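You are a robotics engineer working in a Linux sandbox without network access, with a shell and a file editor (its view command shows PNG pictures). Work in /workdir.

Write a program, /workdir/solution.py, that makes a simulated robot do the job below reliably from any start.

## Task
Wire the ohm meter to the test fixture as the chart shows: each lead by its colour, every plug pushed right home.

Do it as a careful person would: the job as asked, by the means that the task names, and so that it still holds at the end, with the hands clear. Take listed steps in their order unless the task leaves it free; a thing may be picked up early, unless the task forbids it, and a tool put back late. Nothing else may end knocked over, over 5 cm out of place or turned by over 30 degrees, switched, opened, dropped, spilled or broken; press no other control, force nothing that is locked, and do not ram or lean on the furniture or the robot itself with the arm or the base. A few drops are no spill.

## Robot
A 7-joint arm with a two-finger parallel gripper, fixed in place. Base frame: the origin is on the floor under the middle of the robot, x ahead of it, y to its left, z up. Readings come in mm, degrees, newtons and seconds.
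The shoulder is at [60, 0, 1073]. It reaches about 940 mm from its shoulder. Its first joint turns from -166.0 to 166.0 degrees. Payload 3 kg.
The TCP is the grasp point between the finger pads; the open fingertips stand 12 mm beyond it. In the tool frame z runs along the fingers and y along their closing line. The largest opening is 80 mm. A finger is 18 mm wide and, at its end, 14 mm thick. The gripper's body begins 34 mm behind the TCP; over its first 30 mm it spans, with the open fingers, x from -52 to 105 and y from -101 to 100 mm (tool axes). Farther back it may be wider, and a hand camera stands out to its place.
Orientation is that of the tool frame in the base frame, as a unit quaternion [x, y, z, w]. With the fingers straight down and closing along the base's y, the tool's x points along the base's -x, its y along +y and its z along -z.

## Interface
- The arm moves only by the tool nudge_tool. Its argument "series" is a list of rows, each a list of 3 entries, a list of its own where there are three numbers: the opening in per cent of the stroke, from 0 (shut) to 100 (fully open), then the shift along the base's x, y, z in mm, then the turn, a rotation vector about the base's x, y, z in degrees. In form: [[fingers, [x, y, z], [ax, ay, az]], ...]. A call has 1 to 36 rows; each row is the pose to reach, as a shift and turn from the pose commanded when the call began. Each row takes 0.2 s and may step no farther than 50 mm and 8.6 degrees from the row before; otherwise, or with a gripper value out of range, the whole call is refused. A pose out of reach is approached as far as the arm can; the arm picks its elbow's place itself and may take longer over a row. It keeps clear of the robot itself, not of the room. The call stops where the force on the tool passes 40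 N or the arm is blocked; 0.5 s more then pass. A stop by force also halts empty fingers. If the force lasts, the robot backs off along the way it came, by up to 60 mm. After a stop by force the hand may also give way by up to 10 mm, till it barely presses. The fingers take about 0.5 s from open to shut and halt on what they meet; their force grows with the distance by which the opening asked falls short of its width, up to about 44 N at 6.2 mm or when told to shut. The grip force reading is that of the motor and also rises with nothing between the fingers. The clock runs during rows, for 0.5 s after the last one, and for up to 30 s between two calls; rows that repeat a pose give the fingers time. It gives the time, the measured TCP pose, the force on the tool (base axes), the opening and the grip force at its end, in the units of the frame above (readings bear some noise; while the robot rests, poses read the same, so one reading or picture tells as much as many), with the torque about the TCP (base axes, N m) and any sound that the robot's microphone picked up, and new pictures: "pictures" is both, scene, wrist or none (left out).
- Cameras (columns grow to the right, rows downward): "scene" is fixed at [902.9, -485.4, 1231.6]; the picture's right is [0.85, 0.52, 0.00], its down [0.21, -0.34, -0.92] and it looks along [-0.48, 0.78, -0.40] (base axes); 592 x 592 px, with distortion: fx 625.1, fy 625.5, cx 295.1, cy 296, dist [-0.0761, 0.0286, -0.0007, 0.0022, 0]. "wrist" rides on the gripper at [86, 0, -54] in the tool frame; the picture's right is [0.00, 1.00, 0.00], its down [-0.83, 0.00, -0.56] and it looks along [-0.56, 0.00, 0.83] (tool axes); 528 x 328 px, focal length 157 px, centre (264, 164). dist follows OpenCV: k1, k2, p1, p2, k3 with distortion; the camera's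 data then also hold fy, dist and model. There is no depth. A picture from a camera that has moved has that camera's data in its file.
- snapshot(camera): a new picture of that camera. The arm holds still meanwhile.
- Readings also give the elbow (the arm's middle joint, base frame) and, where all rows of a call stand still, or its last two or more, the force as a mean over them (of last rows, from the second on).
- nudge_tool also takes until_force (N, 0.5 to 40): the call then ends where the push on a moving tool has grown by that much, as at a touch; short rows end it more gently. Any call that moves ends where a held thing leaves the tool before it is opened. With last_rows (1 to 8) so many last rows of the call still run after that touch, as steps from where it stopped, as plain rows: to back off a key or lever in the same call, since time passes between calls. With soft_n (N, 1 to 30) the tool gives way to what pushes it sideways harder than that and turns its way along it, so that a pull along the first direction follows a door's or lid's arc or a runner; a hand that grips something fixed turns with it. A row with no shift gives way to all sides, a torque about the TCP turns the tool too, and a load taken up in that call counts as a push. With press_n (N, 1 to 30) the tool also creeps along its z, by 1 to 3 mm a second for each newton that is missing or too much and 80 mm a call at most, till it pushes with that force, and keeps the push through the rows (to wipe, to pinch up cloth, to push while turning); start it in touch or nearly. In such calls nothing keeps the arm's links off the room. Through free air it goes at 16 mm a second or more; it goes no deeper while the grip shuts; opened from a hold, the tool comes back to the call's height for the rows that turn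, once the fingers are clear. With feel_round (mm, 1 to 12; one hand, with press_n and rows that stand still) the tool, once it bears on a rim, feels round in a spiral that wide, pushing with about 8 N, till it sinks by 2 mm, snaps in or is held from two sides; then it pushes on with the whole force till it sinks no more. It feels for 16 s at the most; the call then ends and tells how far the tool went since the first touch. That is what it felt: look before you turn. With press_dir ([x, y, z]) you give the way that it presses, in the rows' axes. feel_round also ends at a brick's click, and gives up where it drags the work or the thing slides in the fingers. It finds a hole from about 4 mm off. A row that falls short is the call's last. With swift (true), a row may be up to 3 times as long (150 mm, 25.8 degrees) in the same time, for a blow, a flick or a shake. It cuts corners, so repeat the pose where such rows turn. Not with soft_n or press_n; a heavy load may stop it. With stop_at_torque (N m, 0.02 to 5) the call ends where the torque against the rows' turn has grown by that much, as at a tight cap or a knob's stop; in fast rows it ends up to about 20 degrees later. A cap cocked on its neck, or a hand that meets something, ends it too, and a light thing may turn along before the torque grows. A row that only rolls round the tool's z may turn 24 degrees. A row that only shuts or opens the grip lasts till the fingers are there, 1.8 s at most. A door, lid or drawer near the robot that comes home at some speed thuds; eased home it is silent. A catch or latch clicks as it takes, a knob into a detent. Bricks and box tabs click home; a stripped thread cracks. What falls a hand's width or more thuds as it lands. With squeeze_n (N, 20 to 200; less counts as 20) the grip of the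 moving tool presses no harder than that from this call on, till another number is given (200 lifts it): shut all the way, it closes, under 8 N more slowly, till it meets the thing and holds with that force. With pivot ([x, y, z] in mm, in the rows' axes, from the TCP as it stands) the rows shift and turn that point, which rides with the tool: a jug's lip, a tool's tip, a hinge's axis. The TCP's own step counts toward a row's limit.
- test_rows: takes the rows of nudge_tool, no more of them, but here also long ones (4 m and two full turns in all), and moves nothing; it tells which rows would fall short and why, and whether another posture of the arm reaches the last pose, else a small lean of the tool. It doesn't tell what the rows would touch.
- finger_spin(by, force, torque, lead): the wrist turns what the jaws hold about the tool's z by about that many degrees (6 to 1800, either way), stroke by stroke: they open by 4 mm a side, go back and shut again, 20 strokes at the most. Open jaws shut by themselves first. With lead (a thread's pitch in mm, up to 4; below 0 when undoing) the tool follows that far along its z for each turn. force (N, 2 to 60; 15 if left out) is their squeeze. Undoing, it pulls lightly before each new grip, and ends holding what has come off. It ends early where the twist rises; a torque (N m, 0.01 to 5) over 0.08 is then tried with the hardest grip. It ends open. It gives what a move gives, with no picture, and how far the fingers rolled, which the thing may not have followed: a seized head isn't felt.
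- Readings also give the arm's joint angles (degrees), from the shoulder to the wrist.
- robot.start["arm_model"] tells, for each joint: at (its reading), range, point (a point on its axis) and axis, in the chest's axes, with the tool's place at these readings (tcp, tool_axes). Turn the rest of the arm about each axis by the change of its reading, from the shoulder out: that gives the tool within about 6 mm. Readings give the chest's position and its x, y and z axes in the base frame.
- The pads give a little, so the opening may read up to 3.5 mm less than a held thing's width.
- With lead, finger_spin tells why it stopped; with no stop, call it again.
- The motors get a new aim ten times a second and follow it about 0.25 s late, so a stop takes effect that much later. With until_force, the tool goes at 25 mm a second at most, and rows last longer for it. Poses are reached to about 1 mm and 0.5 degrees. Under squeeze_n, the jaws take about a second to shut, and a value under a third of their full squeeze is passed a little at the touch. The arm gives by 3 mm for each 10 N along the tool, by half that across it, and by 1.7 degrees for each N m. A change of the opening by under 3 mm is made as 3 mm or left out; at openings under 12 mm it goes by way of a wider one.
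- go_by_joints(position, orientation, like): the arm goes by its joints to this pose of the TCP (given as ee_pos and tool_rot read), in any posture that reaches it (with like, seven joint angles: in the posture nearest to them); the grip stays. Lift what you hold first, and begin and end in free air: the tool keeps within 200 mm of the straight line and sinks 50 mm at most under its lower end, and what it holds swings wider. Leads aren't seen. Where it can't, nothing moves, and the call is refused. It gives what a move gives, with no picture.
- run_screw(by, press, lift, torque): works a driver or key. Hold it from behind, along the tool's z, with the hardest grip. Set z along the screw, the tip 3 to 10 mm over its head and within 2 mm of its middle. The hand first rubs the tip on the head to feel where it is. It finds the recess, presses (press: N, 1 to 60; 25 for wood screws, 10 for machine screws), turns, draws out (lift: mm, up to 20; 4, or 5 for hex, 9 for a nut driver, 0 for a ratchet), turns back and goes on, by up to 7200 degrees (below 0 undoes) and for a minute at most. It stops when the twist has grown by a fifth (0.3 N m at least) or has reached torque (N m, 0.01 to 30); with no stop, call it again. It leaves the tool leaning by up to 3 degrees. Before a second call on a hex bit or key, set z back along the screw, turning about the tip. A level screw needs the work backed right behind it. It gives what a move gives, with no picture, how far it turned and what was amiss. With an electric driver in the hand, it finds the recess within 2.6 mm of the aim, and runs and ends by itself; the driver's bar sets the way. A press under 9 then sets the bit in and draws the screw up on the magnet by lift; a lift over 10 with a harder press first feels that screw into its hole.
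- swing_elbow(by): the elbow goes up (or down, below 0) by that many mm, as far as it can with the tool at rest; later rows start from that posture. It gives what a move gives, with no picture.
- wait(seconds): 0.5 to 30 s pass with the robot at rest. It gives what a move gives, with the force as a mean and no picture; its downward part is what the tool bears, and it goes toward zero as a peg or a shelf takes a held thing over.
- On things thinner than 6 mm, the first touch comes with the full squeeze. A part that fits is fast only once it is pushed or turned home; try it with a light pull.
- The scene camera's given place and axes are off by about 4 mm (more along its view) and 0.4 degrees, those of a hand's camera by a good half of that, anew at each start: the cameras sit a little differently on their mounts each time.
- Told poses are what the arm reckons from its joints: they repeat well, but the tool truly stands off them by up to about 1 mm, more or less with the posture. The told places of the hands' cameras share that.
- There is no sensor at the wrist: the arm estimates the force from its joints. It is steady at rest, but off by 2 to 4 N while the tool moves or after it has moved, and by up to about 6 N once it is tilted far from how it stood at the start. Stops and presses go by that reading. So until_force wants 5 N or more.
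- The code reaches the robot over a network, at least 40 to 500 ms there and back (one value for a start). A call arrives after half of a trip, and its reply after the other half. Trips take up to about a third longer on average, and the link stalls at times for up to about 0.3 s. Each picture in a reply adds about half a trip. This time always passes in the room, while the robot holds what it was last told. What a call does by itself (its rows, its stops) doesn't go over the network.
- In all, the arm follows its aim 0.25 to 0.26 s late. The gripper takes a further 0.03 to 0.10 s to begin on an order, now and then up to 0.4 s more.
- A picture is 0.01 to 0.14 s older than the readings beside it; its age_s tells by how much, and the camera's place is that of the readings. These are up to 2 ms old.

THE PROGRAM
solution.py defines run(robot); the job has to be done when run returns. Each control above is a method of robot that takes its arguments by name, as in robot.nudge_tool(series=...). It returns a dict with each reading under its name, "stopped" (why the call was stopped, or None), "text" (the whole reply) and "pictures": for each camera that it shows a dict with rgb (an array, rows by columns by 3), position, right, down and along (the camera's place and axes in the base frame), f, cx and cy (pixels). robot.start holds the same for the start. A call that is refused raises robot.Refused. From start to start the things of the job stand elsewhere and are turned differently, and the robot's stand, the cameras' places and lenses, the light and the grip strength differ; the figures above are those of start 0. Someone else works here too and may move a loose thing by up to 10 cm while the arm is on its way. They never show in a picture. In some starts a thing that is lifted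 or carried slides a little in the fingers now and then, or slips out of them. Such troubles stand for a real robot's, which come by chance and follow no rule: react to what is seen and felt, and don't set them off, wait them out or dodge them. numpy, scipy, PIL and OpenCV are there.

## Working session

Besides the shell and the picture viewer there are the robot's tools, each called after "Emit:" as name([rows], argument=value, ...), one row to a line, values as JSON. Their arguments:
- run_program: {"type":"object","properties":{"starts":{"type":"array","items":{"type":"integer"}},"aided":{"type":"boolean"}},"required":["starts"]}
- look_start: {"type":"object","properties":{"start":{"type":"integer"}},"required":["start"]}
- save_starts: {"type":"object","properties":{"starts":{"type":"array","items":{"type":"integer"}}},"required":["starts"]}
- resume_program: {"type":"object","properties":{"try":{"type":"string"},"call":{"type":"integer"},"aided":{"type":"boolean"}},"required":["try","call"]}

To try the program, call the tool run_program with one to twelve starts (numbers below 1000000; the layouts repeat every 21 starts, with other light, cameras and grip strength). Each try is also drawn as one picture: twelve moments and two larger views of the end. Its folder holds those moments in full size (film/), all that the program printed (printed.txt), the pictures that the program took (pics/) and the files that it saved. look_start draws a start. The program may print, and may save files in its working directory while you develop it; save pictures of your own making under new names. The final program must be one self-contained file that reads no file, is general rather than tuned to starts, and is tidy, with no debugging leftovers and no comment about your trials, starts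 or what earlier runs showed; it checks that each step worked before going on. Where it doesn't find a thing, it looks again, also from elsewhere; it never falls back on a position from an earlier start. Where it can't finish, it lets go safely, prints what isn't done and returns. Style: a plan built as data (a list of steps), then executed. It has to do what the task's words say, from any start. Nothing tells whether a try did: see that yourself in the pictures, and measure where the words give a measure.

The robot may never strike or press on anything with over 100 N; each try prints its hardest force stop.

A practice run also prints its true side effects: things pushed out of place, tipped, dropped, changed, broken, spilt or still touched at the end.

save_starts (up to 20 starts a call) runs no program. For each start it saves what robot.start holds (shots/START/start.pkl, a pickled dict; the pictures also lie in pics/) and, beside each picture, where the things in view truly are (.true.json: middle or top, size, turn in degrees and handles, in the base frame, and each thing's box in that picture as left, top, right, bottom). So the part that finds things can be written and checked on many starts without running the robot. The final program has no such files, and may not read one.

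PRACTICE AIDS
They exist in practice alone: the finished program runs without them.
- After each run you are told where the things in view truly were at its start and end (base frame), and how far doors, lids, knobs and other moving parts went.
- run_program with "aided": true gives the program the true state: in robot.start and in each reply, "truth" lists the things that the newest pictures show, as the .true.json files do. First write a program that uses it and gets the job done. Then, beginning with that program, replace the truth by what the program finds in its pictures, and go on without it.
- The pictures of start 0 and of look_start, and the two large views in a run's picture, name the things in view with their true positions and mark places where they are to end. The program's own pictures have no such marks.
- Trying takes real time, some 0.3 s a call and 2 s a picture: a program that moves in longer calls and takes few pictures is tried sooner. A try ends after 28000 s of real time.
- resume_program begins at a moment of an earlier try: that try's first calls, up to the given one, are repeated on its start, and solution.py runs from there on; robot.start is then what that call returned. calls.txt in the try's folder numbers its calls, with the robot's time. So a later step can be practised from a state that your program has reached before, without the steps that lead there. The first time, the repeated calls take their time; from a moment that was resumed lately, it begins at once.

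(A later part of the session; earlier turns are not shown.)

View /workdir/view/a.png

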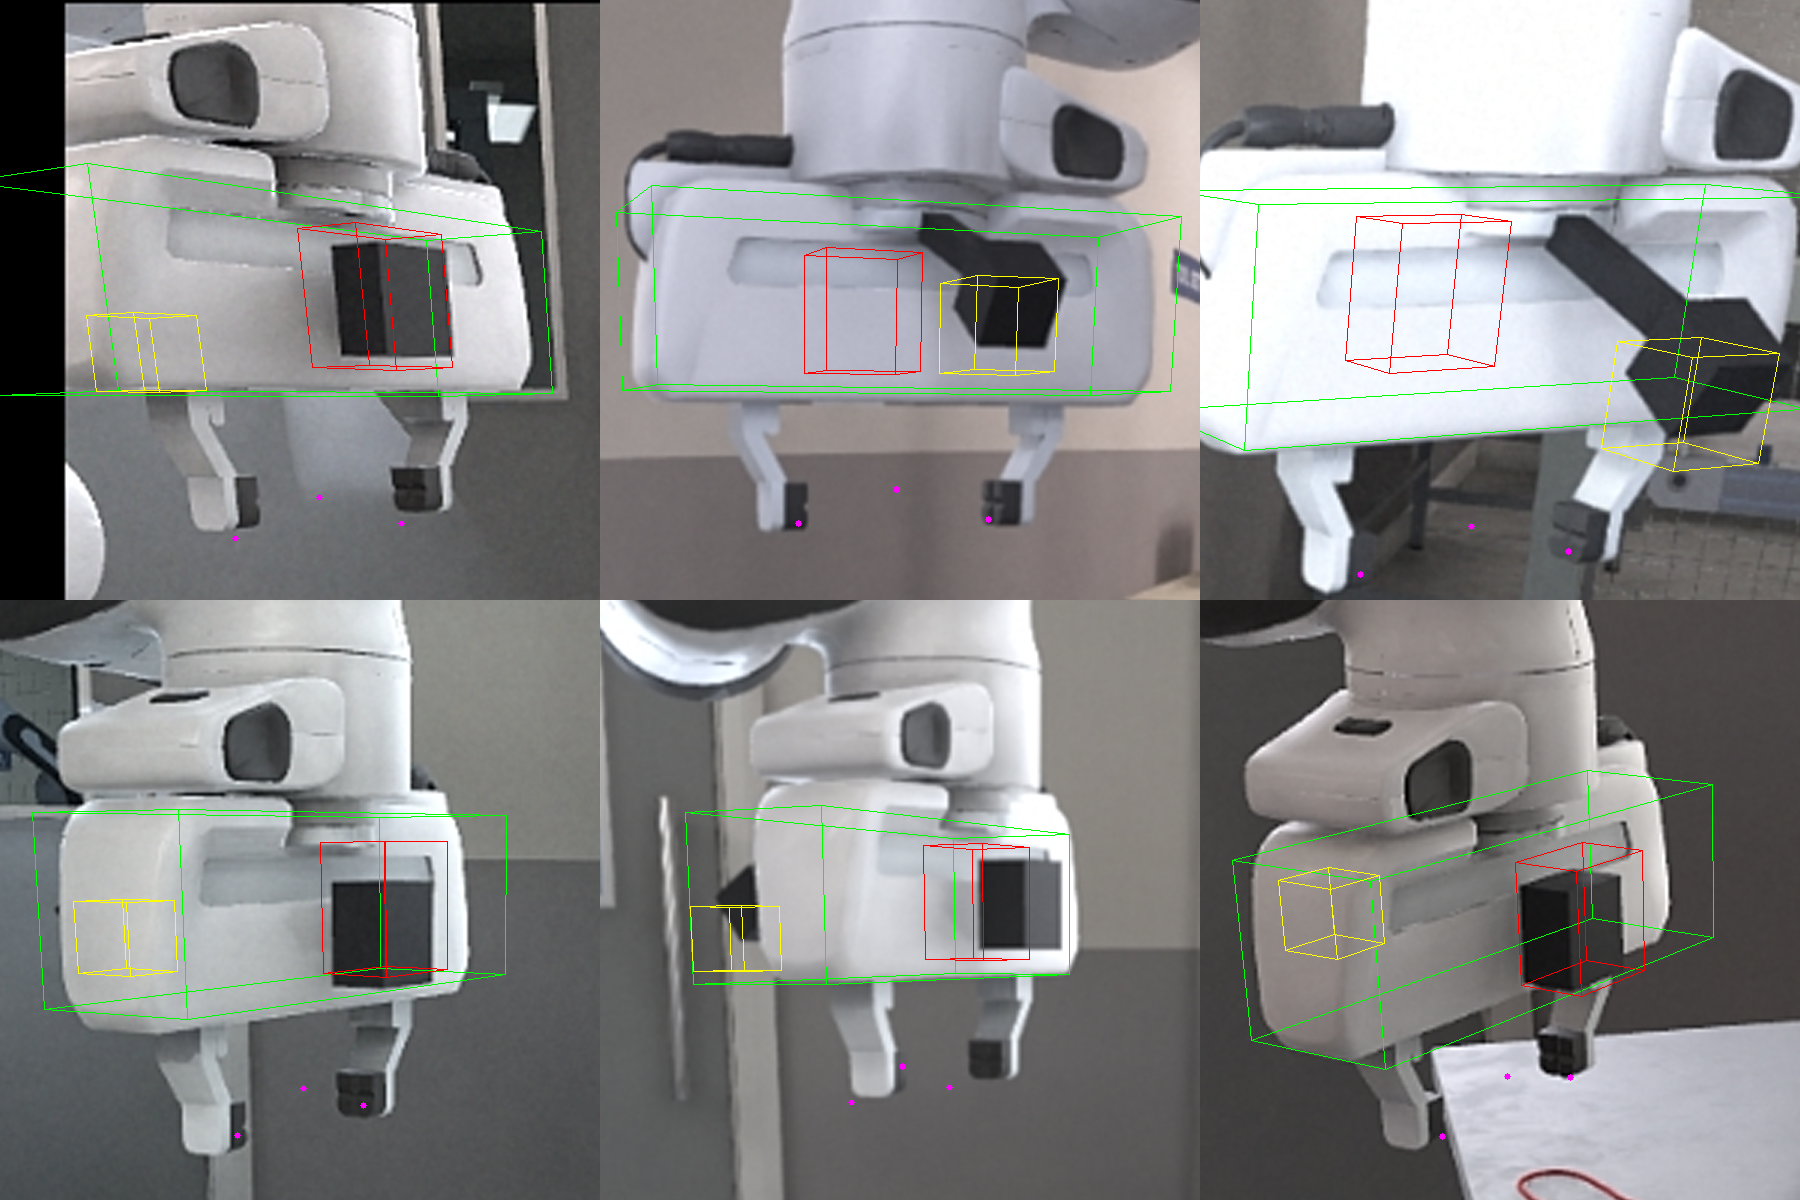

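```bash
cd /workdir && python3 -c "
import json
for s in (2,7):
  for c in ('scene','wrist'):
    for x in json.load(open(f'shots/{s}/pics/000_{c}.true.json'))['things']:
        if 'plug' not in x['name'] and 'lead' not in x['name']: print(x)
"
cat > dev/lib.py <<'E'
import numpy as np, cv2, pickle, time
from scipy.spatial.transform import Rotation as Rot
UP=np.array([0.,0.,1.])
def unit(v):
    v=np.asarray(v,float); return v/np.linalg.norm(v)
def hdir(deg): return np.array([np.cos(np.radians(deg)),np.sin(np.radians(deg)),0.])
def tool(heading,lean):
    """camera on the side opposite to heading when lean=0; lean>0 tips the fingers toward heading"""
    h=hdir(heading); l=np.radians(lean)
    z=-UP*np.cos(l)+h*np.sin(l); x=-(h*np.cos(l)+UP*np.sin(l))
    return np.c_[x,np.cross(z,x),z]
class Arm:
    def __init__(s,robot):
        s.r=robot; s.last=robot.start; s.grip=100.; s.log=[]
    @property
    def p(s): return np.array(s.last['ee_pos'],float)
    @property
    def R(s): return Rot.from_quat(s.last['tool_rot']).as_matrix()
    def show(s,tag=''):
        l=s.last
        print(tag,'t',l['time'],'p',l['ee_pos'],'F',l['contact_force'],'M',l['moment'],'w',l['width'],'gf',l['grip_force'],'q',l['joint angles'],'stop',l['stopped'])
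    def rows(s,ways,step=45.,turn=8.):
        p0,R0=s.p,s.R; out=[]; pa,Ra=p0,R0
        for p,R in ways:
            rv=Rot.from_matrix(R@Ra.T).as_rotvec()
            n=max(1,int(np.ceil(max(np.linalg.norm(p-pa)/step,np.degrees(np.linalg.norm(rv))/turn))))
            for i in range(1,n+1):
                out.append((pa+(p-pa)*i/n,Rot.from_rotvec(rv*i/n).as_matrix()@Ra))
            pa,Ra=p,R
        return out
    def go(s,ways,grip=None,step=45.,turn=8.,hold=0,**kw):
        if grip is not None: s.grip=grip
        rows=s.rows([(np.array(p,float),R) for p,R in ways],step,turn); rows+=rows[-1:]*hold
        while rows:
            part=rows[:20]; rows=rows[20:]
            p0,R0=s.p,s.R
            ser=[[float(s.grip),(p-p0).tolist(),np.degrees(Rot.from_matrix(R@R0.T).as_rotvec()).tolist()] for p,R in part]
            k=dict(kw)
            if rows: k.pop('pictures',None)
            s.last=s.r.nudge_tool(series=ser,**k)
            if s.last['stopped']: print('STOPPED',s.last['stopped']); break
        s.keep(); return s.last
    def keep(s):
        if s.last.get('pictures'): s.log.append(dict(s.last))
    def still(s,grip=None,n=1,**kw):
        if grip is not None: s.grip=grip
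        s.last=s.r.nudge_tool(series=[[float(s.grip),[0,0,0],[0,0,0]]]*n,**kw); s.keep(); return s.last
    def save(s,name='log.pkl'): pickle.dump(s.log,open(name,'wb'))
def cam_at(c,heading,pitch):
    """tool pose that puts the camera at c, its axis tipped by pitch from straight down toward heading"""
    R=tool(heading,pitch-34.1)
    return np.array(c,float)-R@[86,0,-54],R
E
cat > dev/e1.py <<'E'
def run(robot):
    a=Arm(robot); a.show('start')
    print(robot.start.get('truth'))
    for c,h,pi in [((400,330,1090),45,15),((440,400,990),45,0),((560,330,950),45,0),((400,490,950),45,0),((480,430,1020),45,45),((360,330,900),45,0)]:
        a.go([cam_at(c,h,pi)],pictures='both'); a.show(str(c)); print([ (t['name'],t['centre'],t.get('yaw')) for t in a.last['truth'] if 'plug' not in t['name'] and 'lead' not in t['name']])
    print(a.last['text']); print(a.last.keys())
    r=robot.test_rows(series=[[100,[0,0,100],[0,0,0]],[100,[600,0,100],[0,0,0]]]); print(r)
    r=robot.snapshot(camera='wrist'); print(r.keys(), r['text'])
    a.save()
E
cat dev/lib.py dev/e1.py > solution.py
```

```text
{'name': 'ohm meter', 'centre': [368.0, 686.0, 767.0], 'size': [220.0, 140.0, 55.0], 'yaw': -45.0, 'tilt': 0, 'foot_top_z': [740.0, 795.0], 'box': [307, 262, 397, 321]}
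{'name': 'ohm meter', 'centre': [368.0, 686.0, 767.0], 'size': [220.0, 140.0, 55.0], 'yaw': -45.0, 'tilt': 0, 'foot_top_z': [740.0, 795.0], 'box': [318, 106, 439, 203]}
{'name': 'ohm meter', 'centre': [332.0, 651.0, 767.0], 'size': [220.0, 140.0, 55.0], 'yaw': -45.0, 'tilt': 0, 'foot_top_z': [740.0, 795.0], 'box': [92, 325, 243, 425]}
{'name': 'ohm meter', 'centre': [332.0, 651.0, 767.0], 'size': [220.0, 140.0, 55.0], 'yaw': -45.0, 'tilt': 0, 'foot_top_z': [740.0, 795.0], 'box': [276, 132, 366, 207]}
```

Emit:
run_program(starts=[0], aided=true)

```text
start 0: the program ran to its end; ended at 14 s after 8 calls; force stops 0; side effects: none; picture: runs/003_start0/film.png
truly, at the start (base frame, mm): red lead middle [237.0, 451.0, 742.0]; red plug middle [384.0, 425.0, 746.0], turned -96.0 degrees; red plug middle [372.0, 387.0, 746.0], turned -102.0 degrees; yellow lead middle [526.0, 103.0, 742.0]; yellow plug middle [408.0, 195.0, 746.0], turned -150.0 degrees; yellow plug middle [437.0, 223.0, 746.0], turned -146.0 degrees; blue lead middle [719.0, 187.0, 742.0]; blue plug middle [686.0, 40.0, 746.0], turned 176.0 degrees; blue plug middle [648.0, 54.0, 746.0], turned -144.0 degrees; black lead middle [214.0, 353.0, 738.0]; black plug middle [359.0, 319.0, 746.0], turned 70.0 degrees; black plug middle [346.0, 282.0, 746.0], turned 70.0 degrees; green lead middle [578.0, 228.0, 742.0]; green plug middle [443.0, 292.0, 746.0], turned -139.0 degrees; green plug middle [465.0, 326.0, 746.0], turned 79.0 degrees; test fixture middle [627.0, 360.0, 777.0], turned -57.0 degrees
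truly, at the end (base frame, mm): red lead middle [237.0, 451.0, 742.0]; red plug middle [384.0, 425.0, 746.0], turned -96.0 degrees; red plug middle [372.0, 387.0, 746.0], turned -102.0 degrees; yellow lead middle [526.0, 103.0, 742.0]; yellow plug middle [408.0, 195.0, 746.0], turned -150.0 degrees; yellow plug middle [437.0, 223.0, 746.0], turned -146.0 degrees; blue lead middle [719.0, 187.0, 742.0]; blue plug middle [686.0, 40.0, 746.0], turned 176.0 degrees; blue plug middle [648.0, 54.0, 746.0], turned -144.0 degrees; black lead middle [214.0, 353.0, 738.0]; black plug middle [359.0, 319.0, 746.0], turned 70.0 degrees; black plug middle [346.0, 282.0, 746.0], turned 70.0 degrees; green lead middle [578.0, 228.0, 742.0]; green plug middle [443.0, 292.0, 746.0], turned -139.0 degrees; green plug middle [465.0, 326.0, 746.0], turned 79.0 degrees; ohm meter middle [438.0, 544.0, 767.0], turned -45.0 degrees
ead', 'centre': [237.0, 451.0, 742.0], 'corners': [[347.0, 395.0, 746.0], [359.0, 433.0, 746.0], [144.0, 499.0, 742.0], [135.0, 466.0, 742.0]], 'top_z': 746.0}, {'name': 'red plug', 'centre': [384.0, 425.0, 746.0], 'size': [12.0, 12.0, 58.0], 'yaw': -96.0, 'tilt': 90, 'foot_top_z': [740.0, 752.0]}, {'name': 'red plug', 'centre': [372.0, 387.0, 746.0], 'size': [12.0, 12.0, 58.0], 'yaw': -102.0, 'tilt': 90, 'foot_top_z': [740.0, 752.0]}, {'name': 'yellow lead', 'centre': [526.0, 103.0, 742.0], 'corners': [[589.0, 15.0, 742.0], [610.0, 41.0, 742.0], [455.0, 204.0, 746.0], [427.0, 176.0, 746.0]], 'top_z': 746.0}, {'name': 'yellow plug', 'centre': [408.0, 195.0, 746.0], 'size': [12.0, 12.0, 58.0], 'yaw': -150.0, 'tilt': 90, 'foot_top_z': [740.0, 752.0]}, {'name': 'yellow plug', 'centre': [437.0, 223.0, 746.0], 'size': [12.0, 12.0, 58.0], 'yaw': -146.0, 'tilt': 90, 'foot_top_z':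 [740.0, 752.0]}, {'name': 'blue lead', 'centre': [719.0, 187.0, 742.0], 'corners': [[695.0, 66.0, 746.0], [769.0, 286.0, 742.0], [741.0, 294.0, 742.0], [658.0, 80.0, 746.0]], 'top_z': 746.0}, {'name': 'blue plug', 'centre': [686.0, 40.0, 746.0], 'size': [12.0, 12.0, 58.0], 'yaw': 176.0, 'tilt': 90, 'foot_top_z': [740.0, 752.0]}, {'name': 'blue plug', 'centre': [648.0, 54.0, 746.0], 'size': [12.0, 12.0, 58.0], 'yaw': -144.0, 'tilt': 90, 'foot_top_z': [740.0, 752.0]}, {'name': 'black lead', 'centre': [214.0, 353.0, 738.0], 'corners': [[321.0, 291.0, 746.0], [334.0, 328.0, 746.0], [120.0, 402.0, 734.0], [111.0, 383.0, 722.0]], 'top_z': 746.0}, {'name': 'black plug', 'centre': [359.0, 319.0, 746.0], 'size': [12.0, 12.0, 58.0], 'yaw': 70.0, 'tilt': 90, 'foot_top_z': [738.0, 754.0]}, {'name': 'black plug', 'centre': [346.0, 282.0, 746.0], 'size': [12.0, 12.0, 58.0], 'yaw': 70.0, 'tilt': 90, 'foot_top_z': [738.0, 754.0]}, {'name': 'green lead', 'centre': [578.0, 228.0, 742.0], 'corners': [[658.0, 158.0, 742.0], [674.0, 181.0, 742.0], [488.0, 311.0, 746.0], [466.0, 278.0, 746.0]], 'top_z': 746.0}, {'name': 'green plug', 'centre': [443.0, 292.0, 746.0], 'size': [12.0, 12.0, 58.0], 'yaw': -139.0, 'tilt': 90, 'foot_top_z': [740.0, 752.0]}, {'name': 'green plug', 'centre': [465.0, 326.0, 746.0], 'size': [12.0, 12.0, 58.0], 'yaw': 79.0, 'tilt': 90, 'foot_top_z': [740.0, 752.0]}, {'name': 'ohm meter', 'centre': [438.0, 544.0, 767.0], 'size': [220.0, 140.0, 55.0], 'yaw': -45.0, 'tilt': 0, 'foot_top_z': [740.0, 795.0]}], 'pictures': {}}
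dict_keys(['stopped', 'text', 'taken', 'truth', 'pictures']) taken
```

```bash
cd /workdir/runs/003_start0 && ls . pics film && cut -c1-420 printed.txt; cat calls.txt | cut -c1-200; python3 -c "
from PIL import Image
import glob
f=sorted(glob.glob('pics/*wrist.png'))[1:7]
W=Image.new('RGB',(528*4,328*6))
for i,x in enumerate(f): W.paste(Image.open(x).resize((1056,656),Image.LANCZOS),(1056*(i%2),656*(i//2)))
W.save('/workdir/view/a.png')"
```

```text
.:
calls.txt
film
film.png
log.pkl
pics
printed.txt
solution.py

film:
00_0s.png
01_3s.png
02_3s.png
03_4s.png
04_7s.png
05_7s.png
06_9s.png
07_9s.png
08_12s.png
09_14s.png
10_14s.png
11_14s.png

pics:
000_scene.json
000_scene.png
000_wrist.json
000_wrist.png
001_scene.json
001_scene.png
001_wrist.json
001_wrist.png
002_scene.json
002_scene.png
002_wrist.json
002_wrist.png
003_scene.json
003_scene.png
003_wrist.json
003_wrist.png
004_scene.json
004_scene.png
004_wrist.json
004_wrist.png
005_scene.json
005_scene.png
005_wrist.json
005_wrist.png
006_scene.json
006_scene.png
006_wrist.json
006_wrist.png
008_wrist.json
008_wrist.png
start t 0.0 p [459.7, 53.0, 998.5] F [0.0, 0.0, 0.0] M [0.0, 0.0, 0.0] w 79.9 gf 0.1 q [7.3, -19.3, 0.3, 150.9, 0.1, 48.4, 7.4] stop None
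[{'name': 'red lead', 'centre': [237.0, 451.0, 742.0], 'corners': [[347.0, 395.0, 746.0], [359.0, 433.0, 746.0], [144.0, 499.0, 742.0], [135.0, 466.0, 742.0]], 'top_z': 746.0}, {'name': 'red plug', 'centre': [384.0, 425.0, 746.0], 'size': [12.0, 12.0, 58.0], 'yaw': -96.0, 'tilt': 90, 'foot_top_z': [740.0, 752.0]}, {'name': 'red plug', 'centre': [372.0, 387.0, 746.0], 'size': [12.0, 12.0, 58.0], 'yaw': -102.0, 'tilt':
(400, 330, 1090) t 2.9 p [445.5, 374.0, 1011.3] F [0.3, -0.2, 0.3] M [0.14, 0.19, 0.09] w 79.9 gf 0.1 q [26.4, 13.3, 19.2, 108.4, -4.3, 78.1, 2.3] stop None
[('ohm meter', [438.0, 544.0, 767.0], -45.0)]
(440, 400, 990) t 4.4 p [469.1, 429.0, 896.1] F [1.0, 0.6, 0.5] M [0.05, 0.06, -0.09] w 79.9 gf 0.0 q [33.1, 42.5, 17.4, 81.8, -9.1, 91.8, 7.2] stop None
[('ohm meter', [438.0, 544.0, 767.0], -45.0)]
(560, 330, 950) t 6.6 p [587.8, 360.6, 858.0] F [1.3, -0.2, 0.5] M [0.13, 0.15, 0.0] w 79.9 gf 0.1 q [28.3, 54.6, 12.3, 64.9, -13.4, 95.4, -3.4] stop None
[('test fixture', [627.0, 360.0, 777.0], -57.0)]
(400, 490, 950) t 9.1 p [430.7, 517.6, 857.0] F [0.7, 1.0, 0.0] M [0.13, 0.14, 0.03] w 79.9 gf 0.0 q [41.7, 55.2, 17.9, 65.4, -8.2, 95.0, 13.3] stop None
[('ohm meter', [438.0, 544.0, 767.0], -45.0)]
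(480, 430, 1020) t 11.7 p [545.8, 498.2, 983.1] F [0.0, -0.7, -0.2] M [0.19, -0.03, 0.03] w 79.9 gf 0.0 q [29.8, 26.3, 18.0, 99.9, -11.1, 44.4, 7.5] stop None
[('ohm meter', [438.0, 544.0, 767.0], -45.0)]
(360, 330, 900) t 13.7 p [387.8, 358.9, 806.7] F [2.2, 0.0, 0.5] M [0.27, 0.25, -0.02] w 79.9 gf 0.0 q [30.8, 34.0, 17.2, 112.2, -8.6, 69.4, 8.7] stop None
[('ohm meter', [438.0, 544.0, 767.0], -45.0)]
time: 13.7
ee_pos: [387.8, 358.9, 806.7]
tool_rot: [-0.365, 0.884, -0.113, -0.268]
contact_force: [2.2, 0.0, 0.5]
moment: [0.27, 0.25, -0.02]
width: 79.9
grip_force: 0.0
joint angles: [30.8, 34.0, 17.2, 112.2, -8.6, 69.4, 8.7]
elbow: [255.1, 145.0, 1290.9]
joints allow a turn about the tool's z of: [120.0, -250.0]
chest position: [-0.1, -0.1, 1073.3]
chest axes: [[1.0, 0.0, 0.0], [0.0, 1.0, 0.0], [0.0, 0.0, 1.0]]
dict_keys(['stopped', 'text', 'time', 'ee_pos', 'tool_rot', 'contact_force', 'moment', 'width', 'grip_force', 'joint angles', 'elbow', "joints allow a turn about the tool's z of", 'chest position', 'chest axes', 'truth', 'pictures'])
{'stopped': None, 'text': 'would fall short: row 2 (row 2: the arm is stretched; short by 353.0 mm and 0.0 degrees; no clear posture reaches the last pose from here)', 'would fall short': 'row 2 (row 2: the arm is stretched; short by 353.0 mm and 0.0 degrees; no clear posture reaches the last pose from here)', 'truth': [{'name': 'red lead', 'centre': [237.0, 451.0, 742.0], 'corners': [[347.0, 395.0, 746.0], [359.0, 4
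dict_keys(['stopped', 'text', 'taken', 'truth', 'pictures']) taken
1 2.9 s nudge_tool
2 4.4 s nudge_tool
3 6.6 s nudge_tool
4 9.1 s nudge_tool
5 11.7 s nudge_tool
6 13.7 s nudge_tool
7 13.9 s test_rows
8 14.0 s snapshot
```

View /workdir/view/a.png

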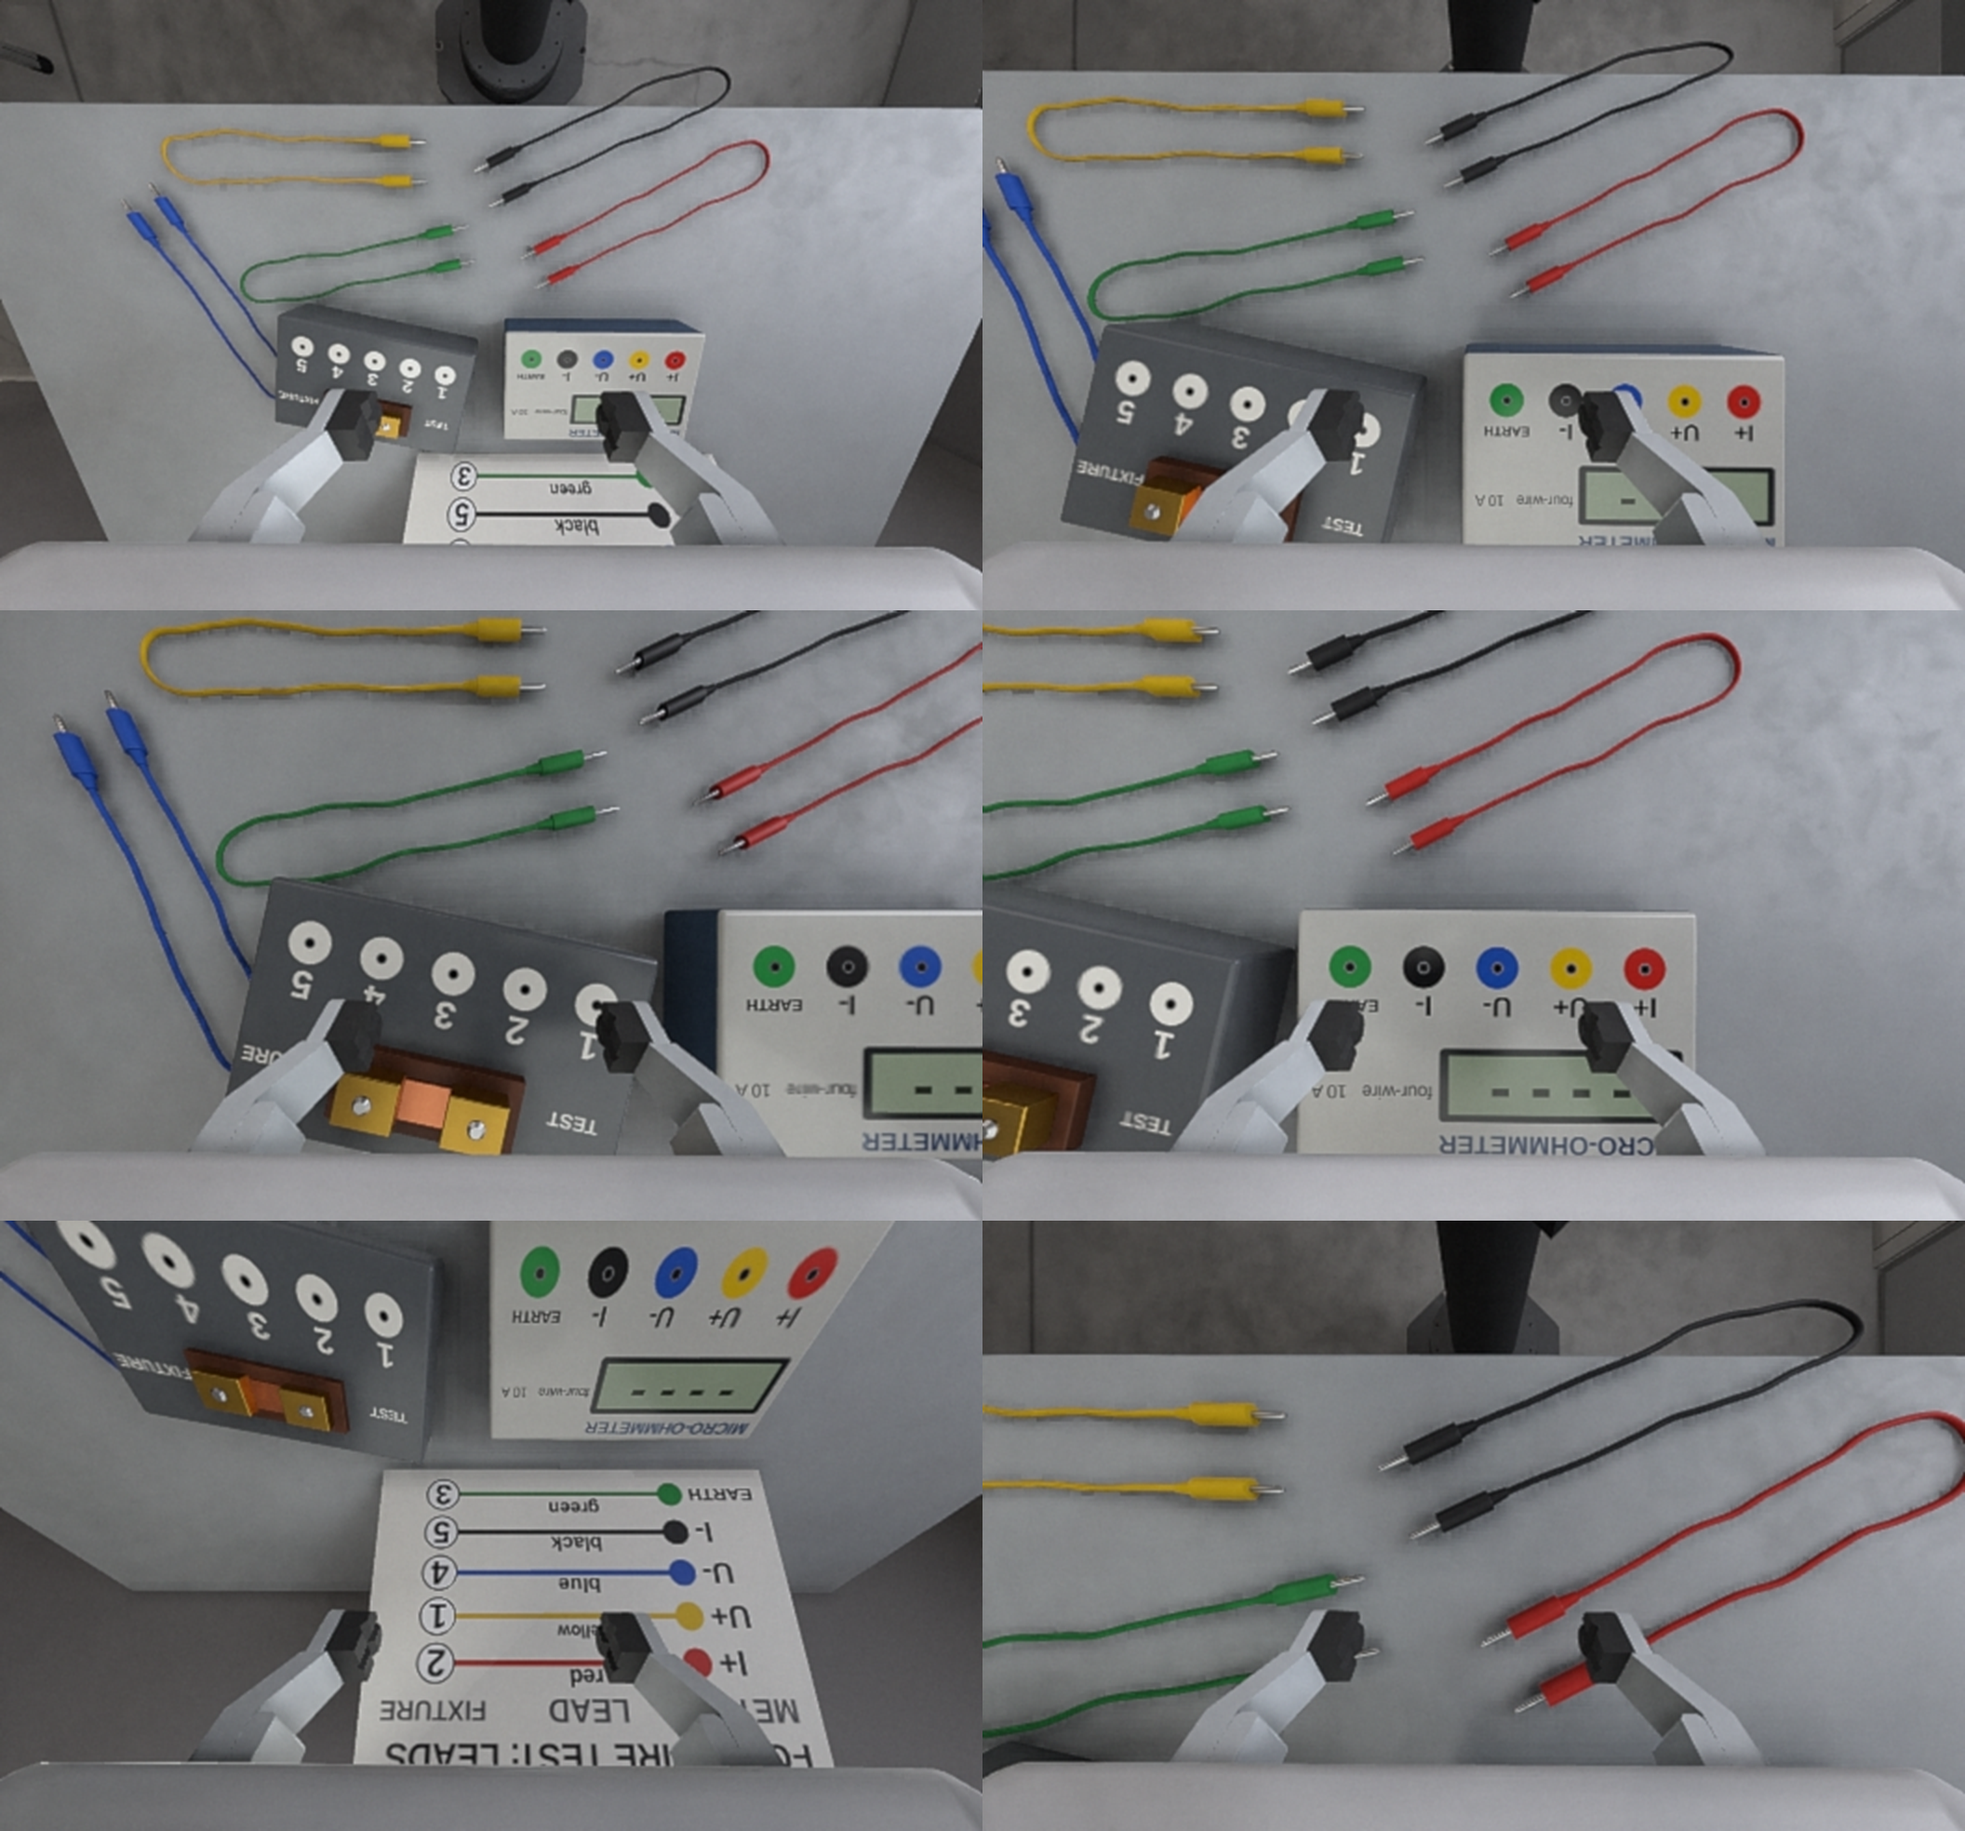

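```bash
cd /workdir && cat > dev/util.py <<'E'
import pickle,numpy as np,cv2
from scipy.spatial.transform import Rotation as Rot
def proj(p,P):
    P=np.asarray(P,float)-p['position']; x=P@p['right']; y=P@p['down']; z=P@p['along']
    x=x/z;y=y/z
    if 'dist' in p:
        k1,k2,p1,p2,k3=p['dist']; r2=x*x+y*y; g=1+k1*r2+k2*r2*r2+k3*r2**3
        x,y=x*g+2*p1*x*y+p2*(r2+2*x*x), y*g+p1*(r2+2*y*y)+2*p2*x*y
    return np.stack([p['cx']+p['f']*x,p['cy']+p.get('fy',p['f'])*y],-1)
def rect(p,c,yaw,w,h,k):
    u=np.array([np.cos(np.radians(yaw)),np.sin(np.radians(yaw)),0]); v=np.cross([0,0,1],u)
    X,Y=np.meshgrid(np.arange(-w*k,w*k)/k,-np.arange(-h*k,h*k)/k)
    U=proj(p,np.array(c)+X[...,None]*u+Y[...,None]*v).astype(np.float32)-0.5
    return cv2.remap(p['rgb'],U[...,0],U[...,1],cv2.INTER_CUBIC)
def grid(im,k,step):
    im=im.copy(); H,W=im.shape[:2]
    for x in range(W//2%int(step*k),W,int(step*k)): im[::4,x]=(255,0,255) if x!=W//2 else (0,255,255)
    for y in range(H//2%int(step*k),H,int(step*k)): im[y,::4]=(255,0,255) if y!=H//2 else (0,255,255)
    return im
E
cat > /tmp/a.py <<'E'
import sys; sys.path.insert(0,'/workdir/dev')
from util import *
L=pickle.load(open('/workdir/runs/003_start0/log.pkl','rb'))
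a=grid(rect(L[3]['pictures']['wrist'],(438,544,795),-45,125,80,3),3,10)
b=grid(rect(L[2]['pictures']['wrist'],(627,360,815),-57,125,80,3),3,10)
c=grid(rect(L[5]['pictures']['wrist'],(443,292,746),126,41.67,20,9),9,5)
d=grid(rect(L[5]['pictures']['wrist'],(372,387,746),-18,41.67,20,9),9,5)
cv2.imwrite('/workdir/view/a.png',np.vstack([np.hstack([a,b]),np.hstack([c[:,:750],d[:,:750]])])[:,:,::-1])
E
python3 /tmp/a.py
```

```text
(no output)
```

View /workdir/view/a.png

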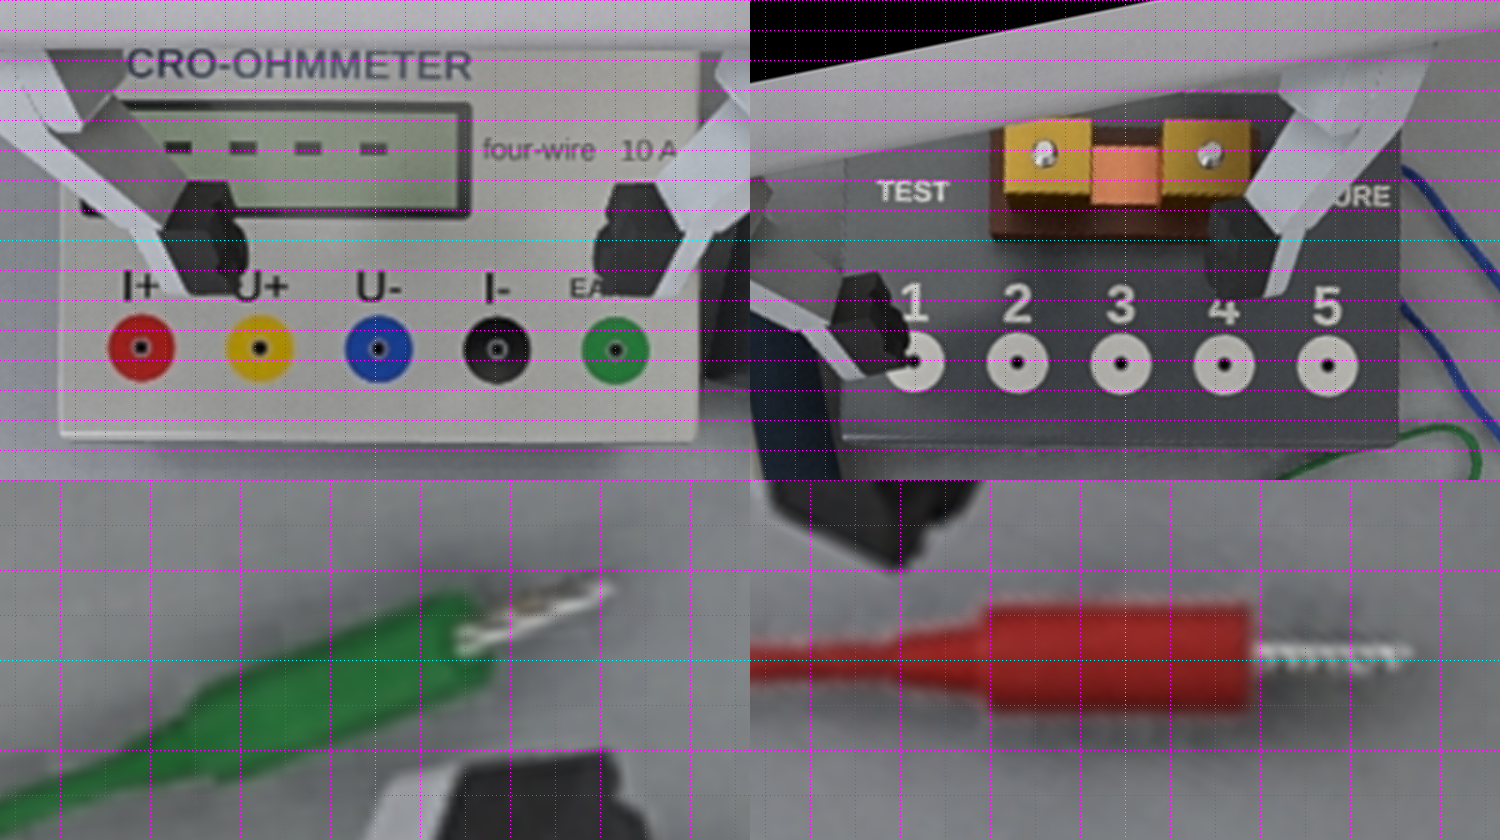

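```bash
cd /workdir && cat > dev/kin.py <<'E'
class Kin:
    def __init__(s,start):
        m=start['arm_model']; ch=np.array(start['chest position'],float)
        s.q0=np.radians(m['at']); s.lim=np.radians(m['range'])
        s.pt=np.array(m['point'],float)+ch; s.ax=np.array([unit(a) for a in m['axis']])
        s.tcp=np.array(m['tcp'],float)+ch; s.R0=Rot.from_matrix(np.array(m['tool_axes']).T).as_matrix()
        s.K=np.array([np.cross(np.eye(3),a) for a in s.ax]); s.K2=s.K@s.K
    def fk(s,Q):
        """Q (n,7) radians -> tcp, R, joint points, joint axes"""
        n=len(Q); R=np.tile(np.eye(3),(n,1,1)); t=np.zeros((n,3)); P=np.empty((n,7,3)); A=np.empty((n,7,3))
        d=Q-s.q0; sn=np.sin(d); cs=1-np.cos(d)
        for j in range(7):
            P[:,j]=R@s.pt[j]+t; A[:,j]=R@s.ax[j]
            R=R@(np.eye(3)+sn[:,j,None,None]*s.K[j]+cs[:,j,None,None]*s.K2[j])
            t=P[:,j]-R@s.pt[j]
        return R@s.tcp+t,R@s.R0,P,A
    def ik(s,p,Rt,Q,it=40,pull=0.0):
        Q=np.array(Q,float); mid=s.lim.mean(1); half=(s.lim[:,1]-s.lim[:,0])/2
        for i in range(it):
            x,R,P,A=s.fk(Q)
            e=np.concatenate([(p-x)/300,Rot.from_matrix(Rt@R.transpose(0,2,1)).as_rotvec()],1)
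            J=np.concatenate([np.cross(A,x[:,None]-P)/300,A],2).transpose(0,2,1)
            Ji=J.transpose(0,2,1)@np.linalg.inv(J@J.transpose(0,2,1)+1e-3*np.eye(6))
            dq=(Ji@e[...,None])[...,0]
            if pull and i<it-5:
                m=half-abs(Q-mid); g=-np.sign(Q-mid)*np.clip(0.7-m,0,None)*pull
                dq+=g-(Ji@(J@g[...,None]))[...,0]
            dq*=np.minimum(1,0.4/np.maximum(abs(dq).max(1,keepdims=True),1e-9))
            Q=np.clip(Q+dq,s.lim[:,0],s.lim[:,1])
        x,R,P,A=s.fk(Q)
        err=np.linalg.norm(p-x,axis=1)+300*np.linalg.norm(Rot.from_matrix(Rt@R.transpose(0,2,1)).as_rotvec(),axis=1)
        return Q,err,np.degrees((half-abs(Q-mid)).min(1)),P
E
cat > /tmp/a.py <<'E'
exec(open('/workdir/dev/lib.py').read()); exec(open('/workdir/dev/kin.py').read())
np.set_printoptions(precision=0,suppress=True,linewidth=200)
d=pickle.load(open('/workdir/shots/0/start.pkl','rb')); K=Kin(d)
L=pickle.load(open('/workdir/runs/003_start0/log.pkl','rb'))
for l in L[:3]:
    x,R,P,A=K.fk(np.radians([l['joint angles']])); print(x,l['ee_pos'],np.degrees(Rot.from_matrix(R[0]@Rot.from_quat(l['tool_rot']).as_matrix().T).magnitude()))
rng=np.random.default_rng(0)
S=rng.uniform(K.lim[:,0],K.lim[:,1],(150,7)); S[:,0]=rng.uniform(-.5,2,150); S[:,1]=rng.uniform(0,1.2,150); S[:,2]=rng.uniform(-1.5,1.5,150)
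FL=np.diag([-1.,-1,1])
for name,p in [('near',(500,370)),('mid',(470,490)),('far',(600,490)),('left',(260,700)),('right',(650,260))]:
  for opt,lean in [('A',45),('A',50),('A',55),('B',60),('B',65),('B',75)]:
    for h in (25,45,65):
        R=tool(h,lean)
        if opt=='B': R=R@FL
        Q,e,m,P=K.ik(np.array([*p,815.]),R,S,60,0.5)
        ok=(e<1)&(P[:,3,2]>950)&(P[:,4,2]>820)
        o=''
        for lo,hi in ((-170,-90),(-90,90),(90,170)):
            k=ok&(np.degrees(Q[:,4])>lo)&(np.degrees(Q[:,4])<=hi)
            if k.any():
                i=np.argmax(np.where(k,m,-1)); o+=f' | m={m[i]:3.0f} {np.degrees(Q[i])} ez{P[i,3,2]:.0f} wz{P[i,4,2]:.0f}'
            else: o+=' | -'
        if name in('near','far') : print(name,opt,lean,h,o)
E
python3 /tmp/a.py
```

```text
[[ 445.  374. 1012.]] [445.5, 374.0, 1011.3] 0.06707957443046754
[[469. 429. 896.]] [469.1, 429.0, 896.1] 0.11944040950624575
[[588. 361. 859.]] [587.8, 360.6, 858.0] 0.08048848515037163
near A 45 25  | m= 20 [ 144.  -74. -110.  133. -143.   59.   96.] ez1134 wz967 | - | m= 23 [-65. -67. 118. 125. 141.  23. -75.] ez1161 wz945
near A 45 45  | m= 21 [ 142.  -71. -114.  129. -143.   36.   80.] ez1143 wz951 | - | m= 21 [ -70.  -59.  117.  130.  143.   39. -100.] ez1203 wz973
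near A 45 65  | m= 30 [ -34.   67.   59.  121. -134.   13.   59.] ez1156 wz930 | m=  5 [-13.  50.  48. 138.   1. -28. -53.] ez1236 wz924 | m= 36 [  64.   29.  -24.  127.  128.   30. -139.] ez1311 wz1008
near A 50 25  | m= 15 [ -35.   71.   68.  134. -149.   58.  102.] ez1146 wz962 | - | m= 13 [-62. -73. 116. 125. 151.  24. -77.] ez1132 wz933
near A 50 45  | m= 12 [ 140.  -75. -114.  130. -152.   37.   84.] ez1121 wz940 | - | m= 12 [ -69.  -60.  117.  131.  152.   41. -107.] ez1199 wz968
near A 50 65  | m= 22 [ -38.   75.   62.  122. -142.   15.   60.] ez1117 wz914 | m=  1 [-19.  57.  52. 139.  -0. -32. -60.] ez1203 wz915 | m= 31 [  60.   29.  -22.  128.  133.   35. -146.] ez1313 wz1004
near A 55 25  | m=  7 [ -35.   72.   67.  136. -157.   61.  106.] ez1138 wz953 | - | m=  4 [-59. -79. 115. 126. 160.  25. -79.] ez1101 wz920
near A 55 45  | m=  3 [ 138.  -80. -113.  131. -161.   38.   86.] ez1098 wz929 | - | m=  4 [ -69.  -60.  118.  132.  160.   44. -114.] ez1200 wz963
near A 55 65  | m= 15 [ -42.   83.   64.  122. -149.   16.   59.] ez1075 wz896 | - | m= 27 [  46.   27.   -9.  129.  137.   37. -157.] ez1316 wz1000
near B 60 25  | m=  9 [  16.   30.   25.  132. -155.   44.  -23.] ez1311 wz989 | - | -
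near B 60 45  | - | - | -
near B 60 65  | m=  8 [ -46.   91.   65.  122. -155.   15. -124.] ez1031 wz876 | - | m= 24 [ 24.  28.  11. 129. 140.  38.  12.] ez1313 wz993
near B 65 25  | m=  8 [  56.   28.  -12.  132. -156.   44.   -3.] ez1313 wz982 | - | -
near B 65 45  | - | - | -
near B 65 65  | - | - | m= 24 [  2.  34.  31. 129. 140.  38.  -0.] ez1298 wz982
near B 75 25  | m= 13 [ 107.   55.  -54.  131. -151.   43.   32.] ez1216 wz940 | - | -
near B 75 45  | - | - | m=  2 [ 143.  -71. -120.  133.  162.   47.  -57.] ez1138 wz915
near B 75 65  | - | - | m= 29 [-27.  55.  54. 128. 135.  36. -22.] ez1217 wz947
far A 45 25  | m= 25 [  -7.   68.   58.  100. -127.   43.   94.] ez1153 wz966 | m= 17 [ 70.  54. -30. 107.  -1. -16.  36.] ez1203 wz911 | m= 35 [ 85.  64. -40.  91. 109.   3. -59.] ez1158 wz929
far A 45 45  | m= 36 [  -3.   63.   47.   94. -124.   18.   82.] ez1166 wz953 | m= 12 [ 37.  49.   6. 108.   1. -21.  -7.] ez1218 wz900 | m= 40 [  71.   53.  -28.   92.  124.   12. -103.] ez1206 wz976
far A 45 65  | m= 33 [ -3.  66.  42.  93. -94.   1.  36.] ez1147 wz911 | m= 25 [  7.  60.  29.  93. -83.  -8.  35.] ez1172 wz910 | m= 53 [  53.   46.  -11.   95.  107.   20. -116.] ez1233 wz989
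far A 50 25  | m= 21 [  67.   54.  -32.   84. -143.   -1. -184.] ez1201 wz1015 | m= 11 [ 74.  57. -34. 108.   4. -22.  36.] ez1186 wz893 | m= 30 [ 90.  69. -47.  89. 130.   4. -72.] ez1135 wz927
far A 50 45  | m= 26 [  -9.   70.   55.   96. -138.   23.   86.] ez1139 wz944 | m=  5 [ 36.  51.   7. 108.  -1. -28.  -7.] ez1207 wz881 | m= 26 [-90. -65. 129.  97. 138.  26. -96.] ez1162 wz956
far A 50 65  | m= 30 [  -4.   69.   44.   87. -117.   -2.   57.] ez1131 wz911 | m= 15 [  3.  61.  42. 107.  -0. -18. -50.] ez1175 wz905 | m= 47 [  47.   46.   -4.   95.  117.   20. -130.] ez1236 wz991
far A 55 25  | m= 18 [  68.   53.  -30.   88. -146.    7. -181.] ez1209 wz1006 | m=  6 [ 81.  64. -43. 108.   1. -27.  48.] ez1159 wz885 | m= 21 [ 97.  78. -57.  90. 142.   9. -73.] ez1097 wz912
far A 55 45  | m= 15 [ -13.   76.   60.   97. -149.   27.   89.] ez1112 wz933 | - | m= 15 [ -89.  -65.  128.   98.  149.   28. -106.] ez1159 wz953
far A 55 65  | m= 21 [ -11.   78.   54.   87. -133.    2.   61.] ez1093 wz898 | m= 11 [ -2.  67.  49. 108.   0. -22. -58.] ez1146 wz896 | m= 39 [  28.   47.   17.   93.  125.   15. -151.] ez1229 wz997
far B 60 25  | m= 22 [  39.   45.    4.   97. -142.   27.  -29.] ez1238 wz985 | m=  2 [ -94.  -71.  130.  107.    2.  -31. -124.] ez1126 wz876 | m=  3 [-83. -80. 120.  88. 161.   8.  92.] ez1088 wz916
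far B 60 45  | m=  2 [ -10.   71.   56.   97. -162.   26.  -73.] ez1135 wz941 | - | m=  5 [-89. -66. 127.  99. 159.  31.  66.] ez1158 wz950
far B 60 65  | m= 12 [ -16.   87.   62.   87. -142.    4. -121.] ez1052 wz880 | m=  7 [-11.  81.  66. 107.  18. -26.  87.] ez1086 wz922 | m= 33 [ 25.  47.  19.  95. 131.  21.  21.] ez1229 wz990
far B 65 25  | m= 17 [  52.   46.   -9.   98. -147.   29.  -15.] ez1236 wz979 | - | -
far B 65 45  | - | - | -
far B 65 65  | m=  6 [ -17.   92.   66.   85. -158.    3. -111.] ez1029 wz874 | m=  6 [-14.  88.  68. 107.   8. -27.  89.] ez1052 wz904 | m= 29 [ 15.  51.  29.  96. 135.  23.   9.] ez1218 wz981
far B 75 25  | m= 18 [  85.   60.  -44.   98. -146.   30.   16.] ez1181 wz950 | - | -
far B 75 45  | - | - | -
far B 75 65  | - | - | m= 30 [ -2.  61.  45.  97. 134.  27.  -9.] ez1177 wz953
```

```bash
cd /workdir && cat > dev/e2.py <<'E'
def best(K,p,R,near,w=0.15):
    rng=np.random.default_rng(0)
    S=rng.uniform(K.lim[:,0],K.lim[:,1],(80,7)); S[:,0]=rng.uniform(-.5,2,80); S[:,1]=rng.uniform(0,1.2,80); S[:,2]=rng.uniform(-1.5,1.5,80); S[0]=np.radians(near)
    Q,e,m,P=K.ik(np.array(p,float),R,S,50,0.3)
    ok=(e<1)&(P[:,3,2]>1000)&(P[:,4,2]>840)&(abs(Q[:,2])<1.7)
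    c=np.where(ok,np.minimum(m,25)-w*np.linalg.norm(np.degrees(Q)-near,axis=1),-1e9); i=np.argmax(c)
    print('ik',ok.sum(),np.degrees(Q[i]).round(),m[i].round())
    return np.degrees(Q[i])
def joints(a,p,R,q):
    a.last=a.r.go_by_joints(position=list(map(float,p)),orientation=Rot.from_matrix(R).as_quat().tolist(),like=list(map(float,q))); a.show('joints')
def tr(a,name):
    for t in a.last['truth']:
        if name in t['name'] and 'plug' in t['name']: print('   ',t['centre'],t['tilt'],t['yaw'],'in tool',(a.R.T@(np.array(t['centre'])-a.p)).round(1))
def run(robot):
    a=Arm(robot); K=Kin(robot.start); a.show('start')
    c=np.array([437,223,746.]); H=135; th=45
    R=tool(H+180,-th); g=c+UP*10-hdir(H)*3
    q=best(K,g+UP*60,R,a.last['joint angles']); joints(a,g+UP*60,R,q)
    a.still(grip=32,pictures='both'); a.show('above')
    a.go([(g+UP*10,R)]); a.show('near')
    a.go([(g-UP*6,R)],step=2,until_force=5,pictures='both'); a.show('touch')
    a.go([(a.p+UP*1.0,R)]); a.show('up')
    a.still(grip=0,n=2,pictures='both'); a.show('shut'); tr(a,'yellow')
    a.go([(a.p+UP*120,R)],pictures='both'); a.show('lift'); tr(a,'yellow')
    s=np.array([438,544,795.])+hdir(-45)*-40+hdir(45)*-38
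    R2=tool(45,45); d=R.T@(c-g)
    p2=s+UP*(15+18+40)-R2@d
    q=best(K,p2,R2,a.last['joint angles']); joints(a,p2,R2,q)
    a.still(pictures='both'); tr(a,'yellow')
    a.go([(p2-UP*33,R2)],pictures='both'); a.show('over'); tr(a,'yellow')
    a.save()
E
cat dev/lib.py dev/kin.py dev/e2.py > solution.py; cat > dev/sheet.py <<'E'
import sys,glob
from PIL import Image,ImageDraw
run=sorted(glob.glob(f'/workdir/runs/{sys.argv[1]}*'))[-1]
ids=[int(x) for x in sys.argv[2].split(',')]
crop=tuple(int(x) for x in sys.argv[3].split(',')) if len(sys.argv)>3 else (150,130,550,530)
cols=min(len(ids),3); rows=(len(ids)+cols-1)//cols
W=Image.new('RGB',(528*cols,(328+528)*rows))
for n,i in enumerate(ids):
    x,y=528*(n%cols),856*(n//cols)
    for f in glob.glob(f'{run}/pics/{i:03d}_wrist.png'): W.paste(Image.open(f),(x,y))
    for f in glob.glob(f'{run}/pics/{i:03d}_scene.png'): W.paste(Image.open(f).crop(crop).resize((528,528),Image.LANCZOS),(x,y+328))
    ImageDraw.Draw(W).text((x+4,y+4),str(i),fill=(255,0,255))
W.save('/workdir/view/a.png')
E
```

```text
(no output)
```

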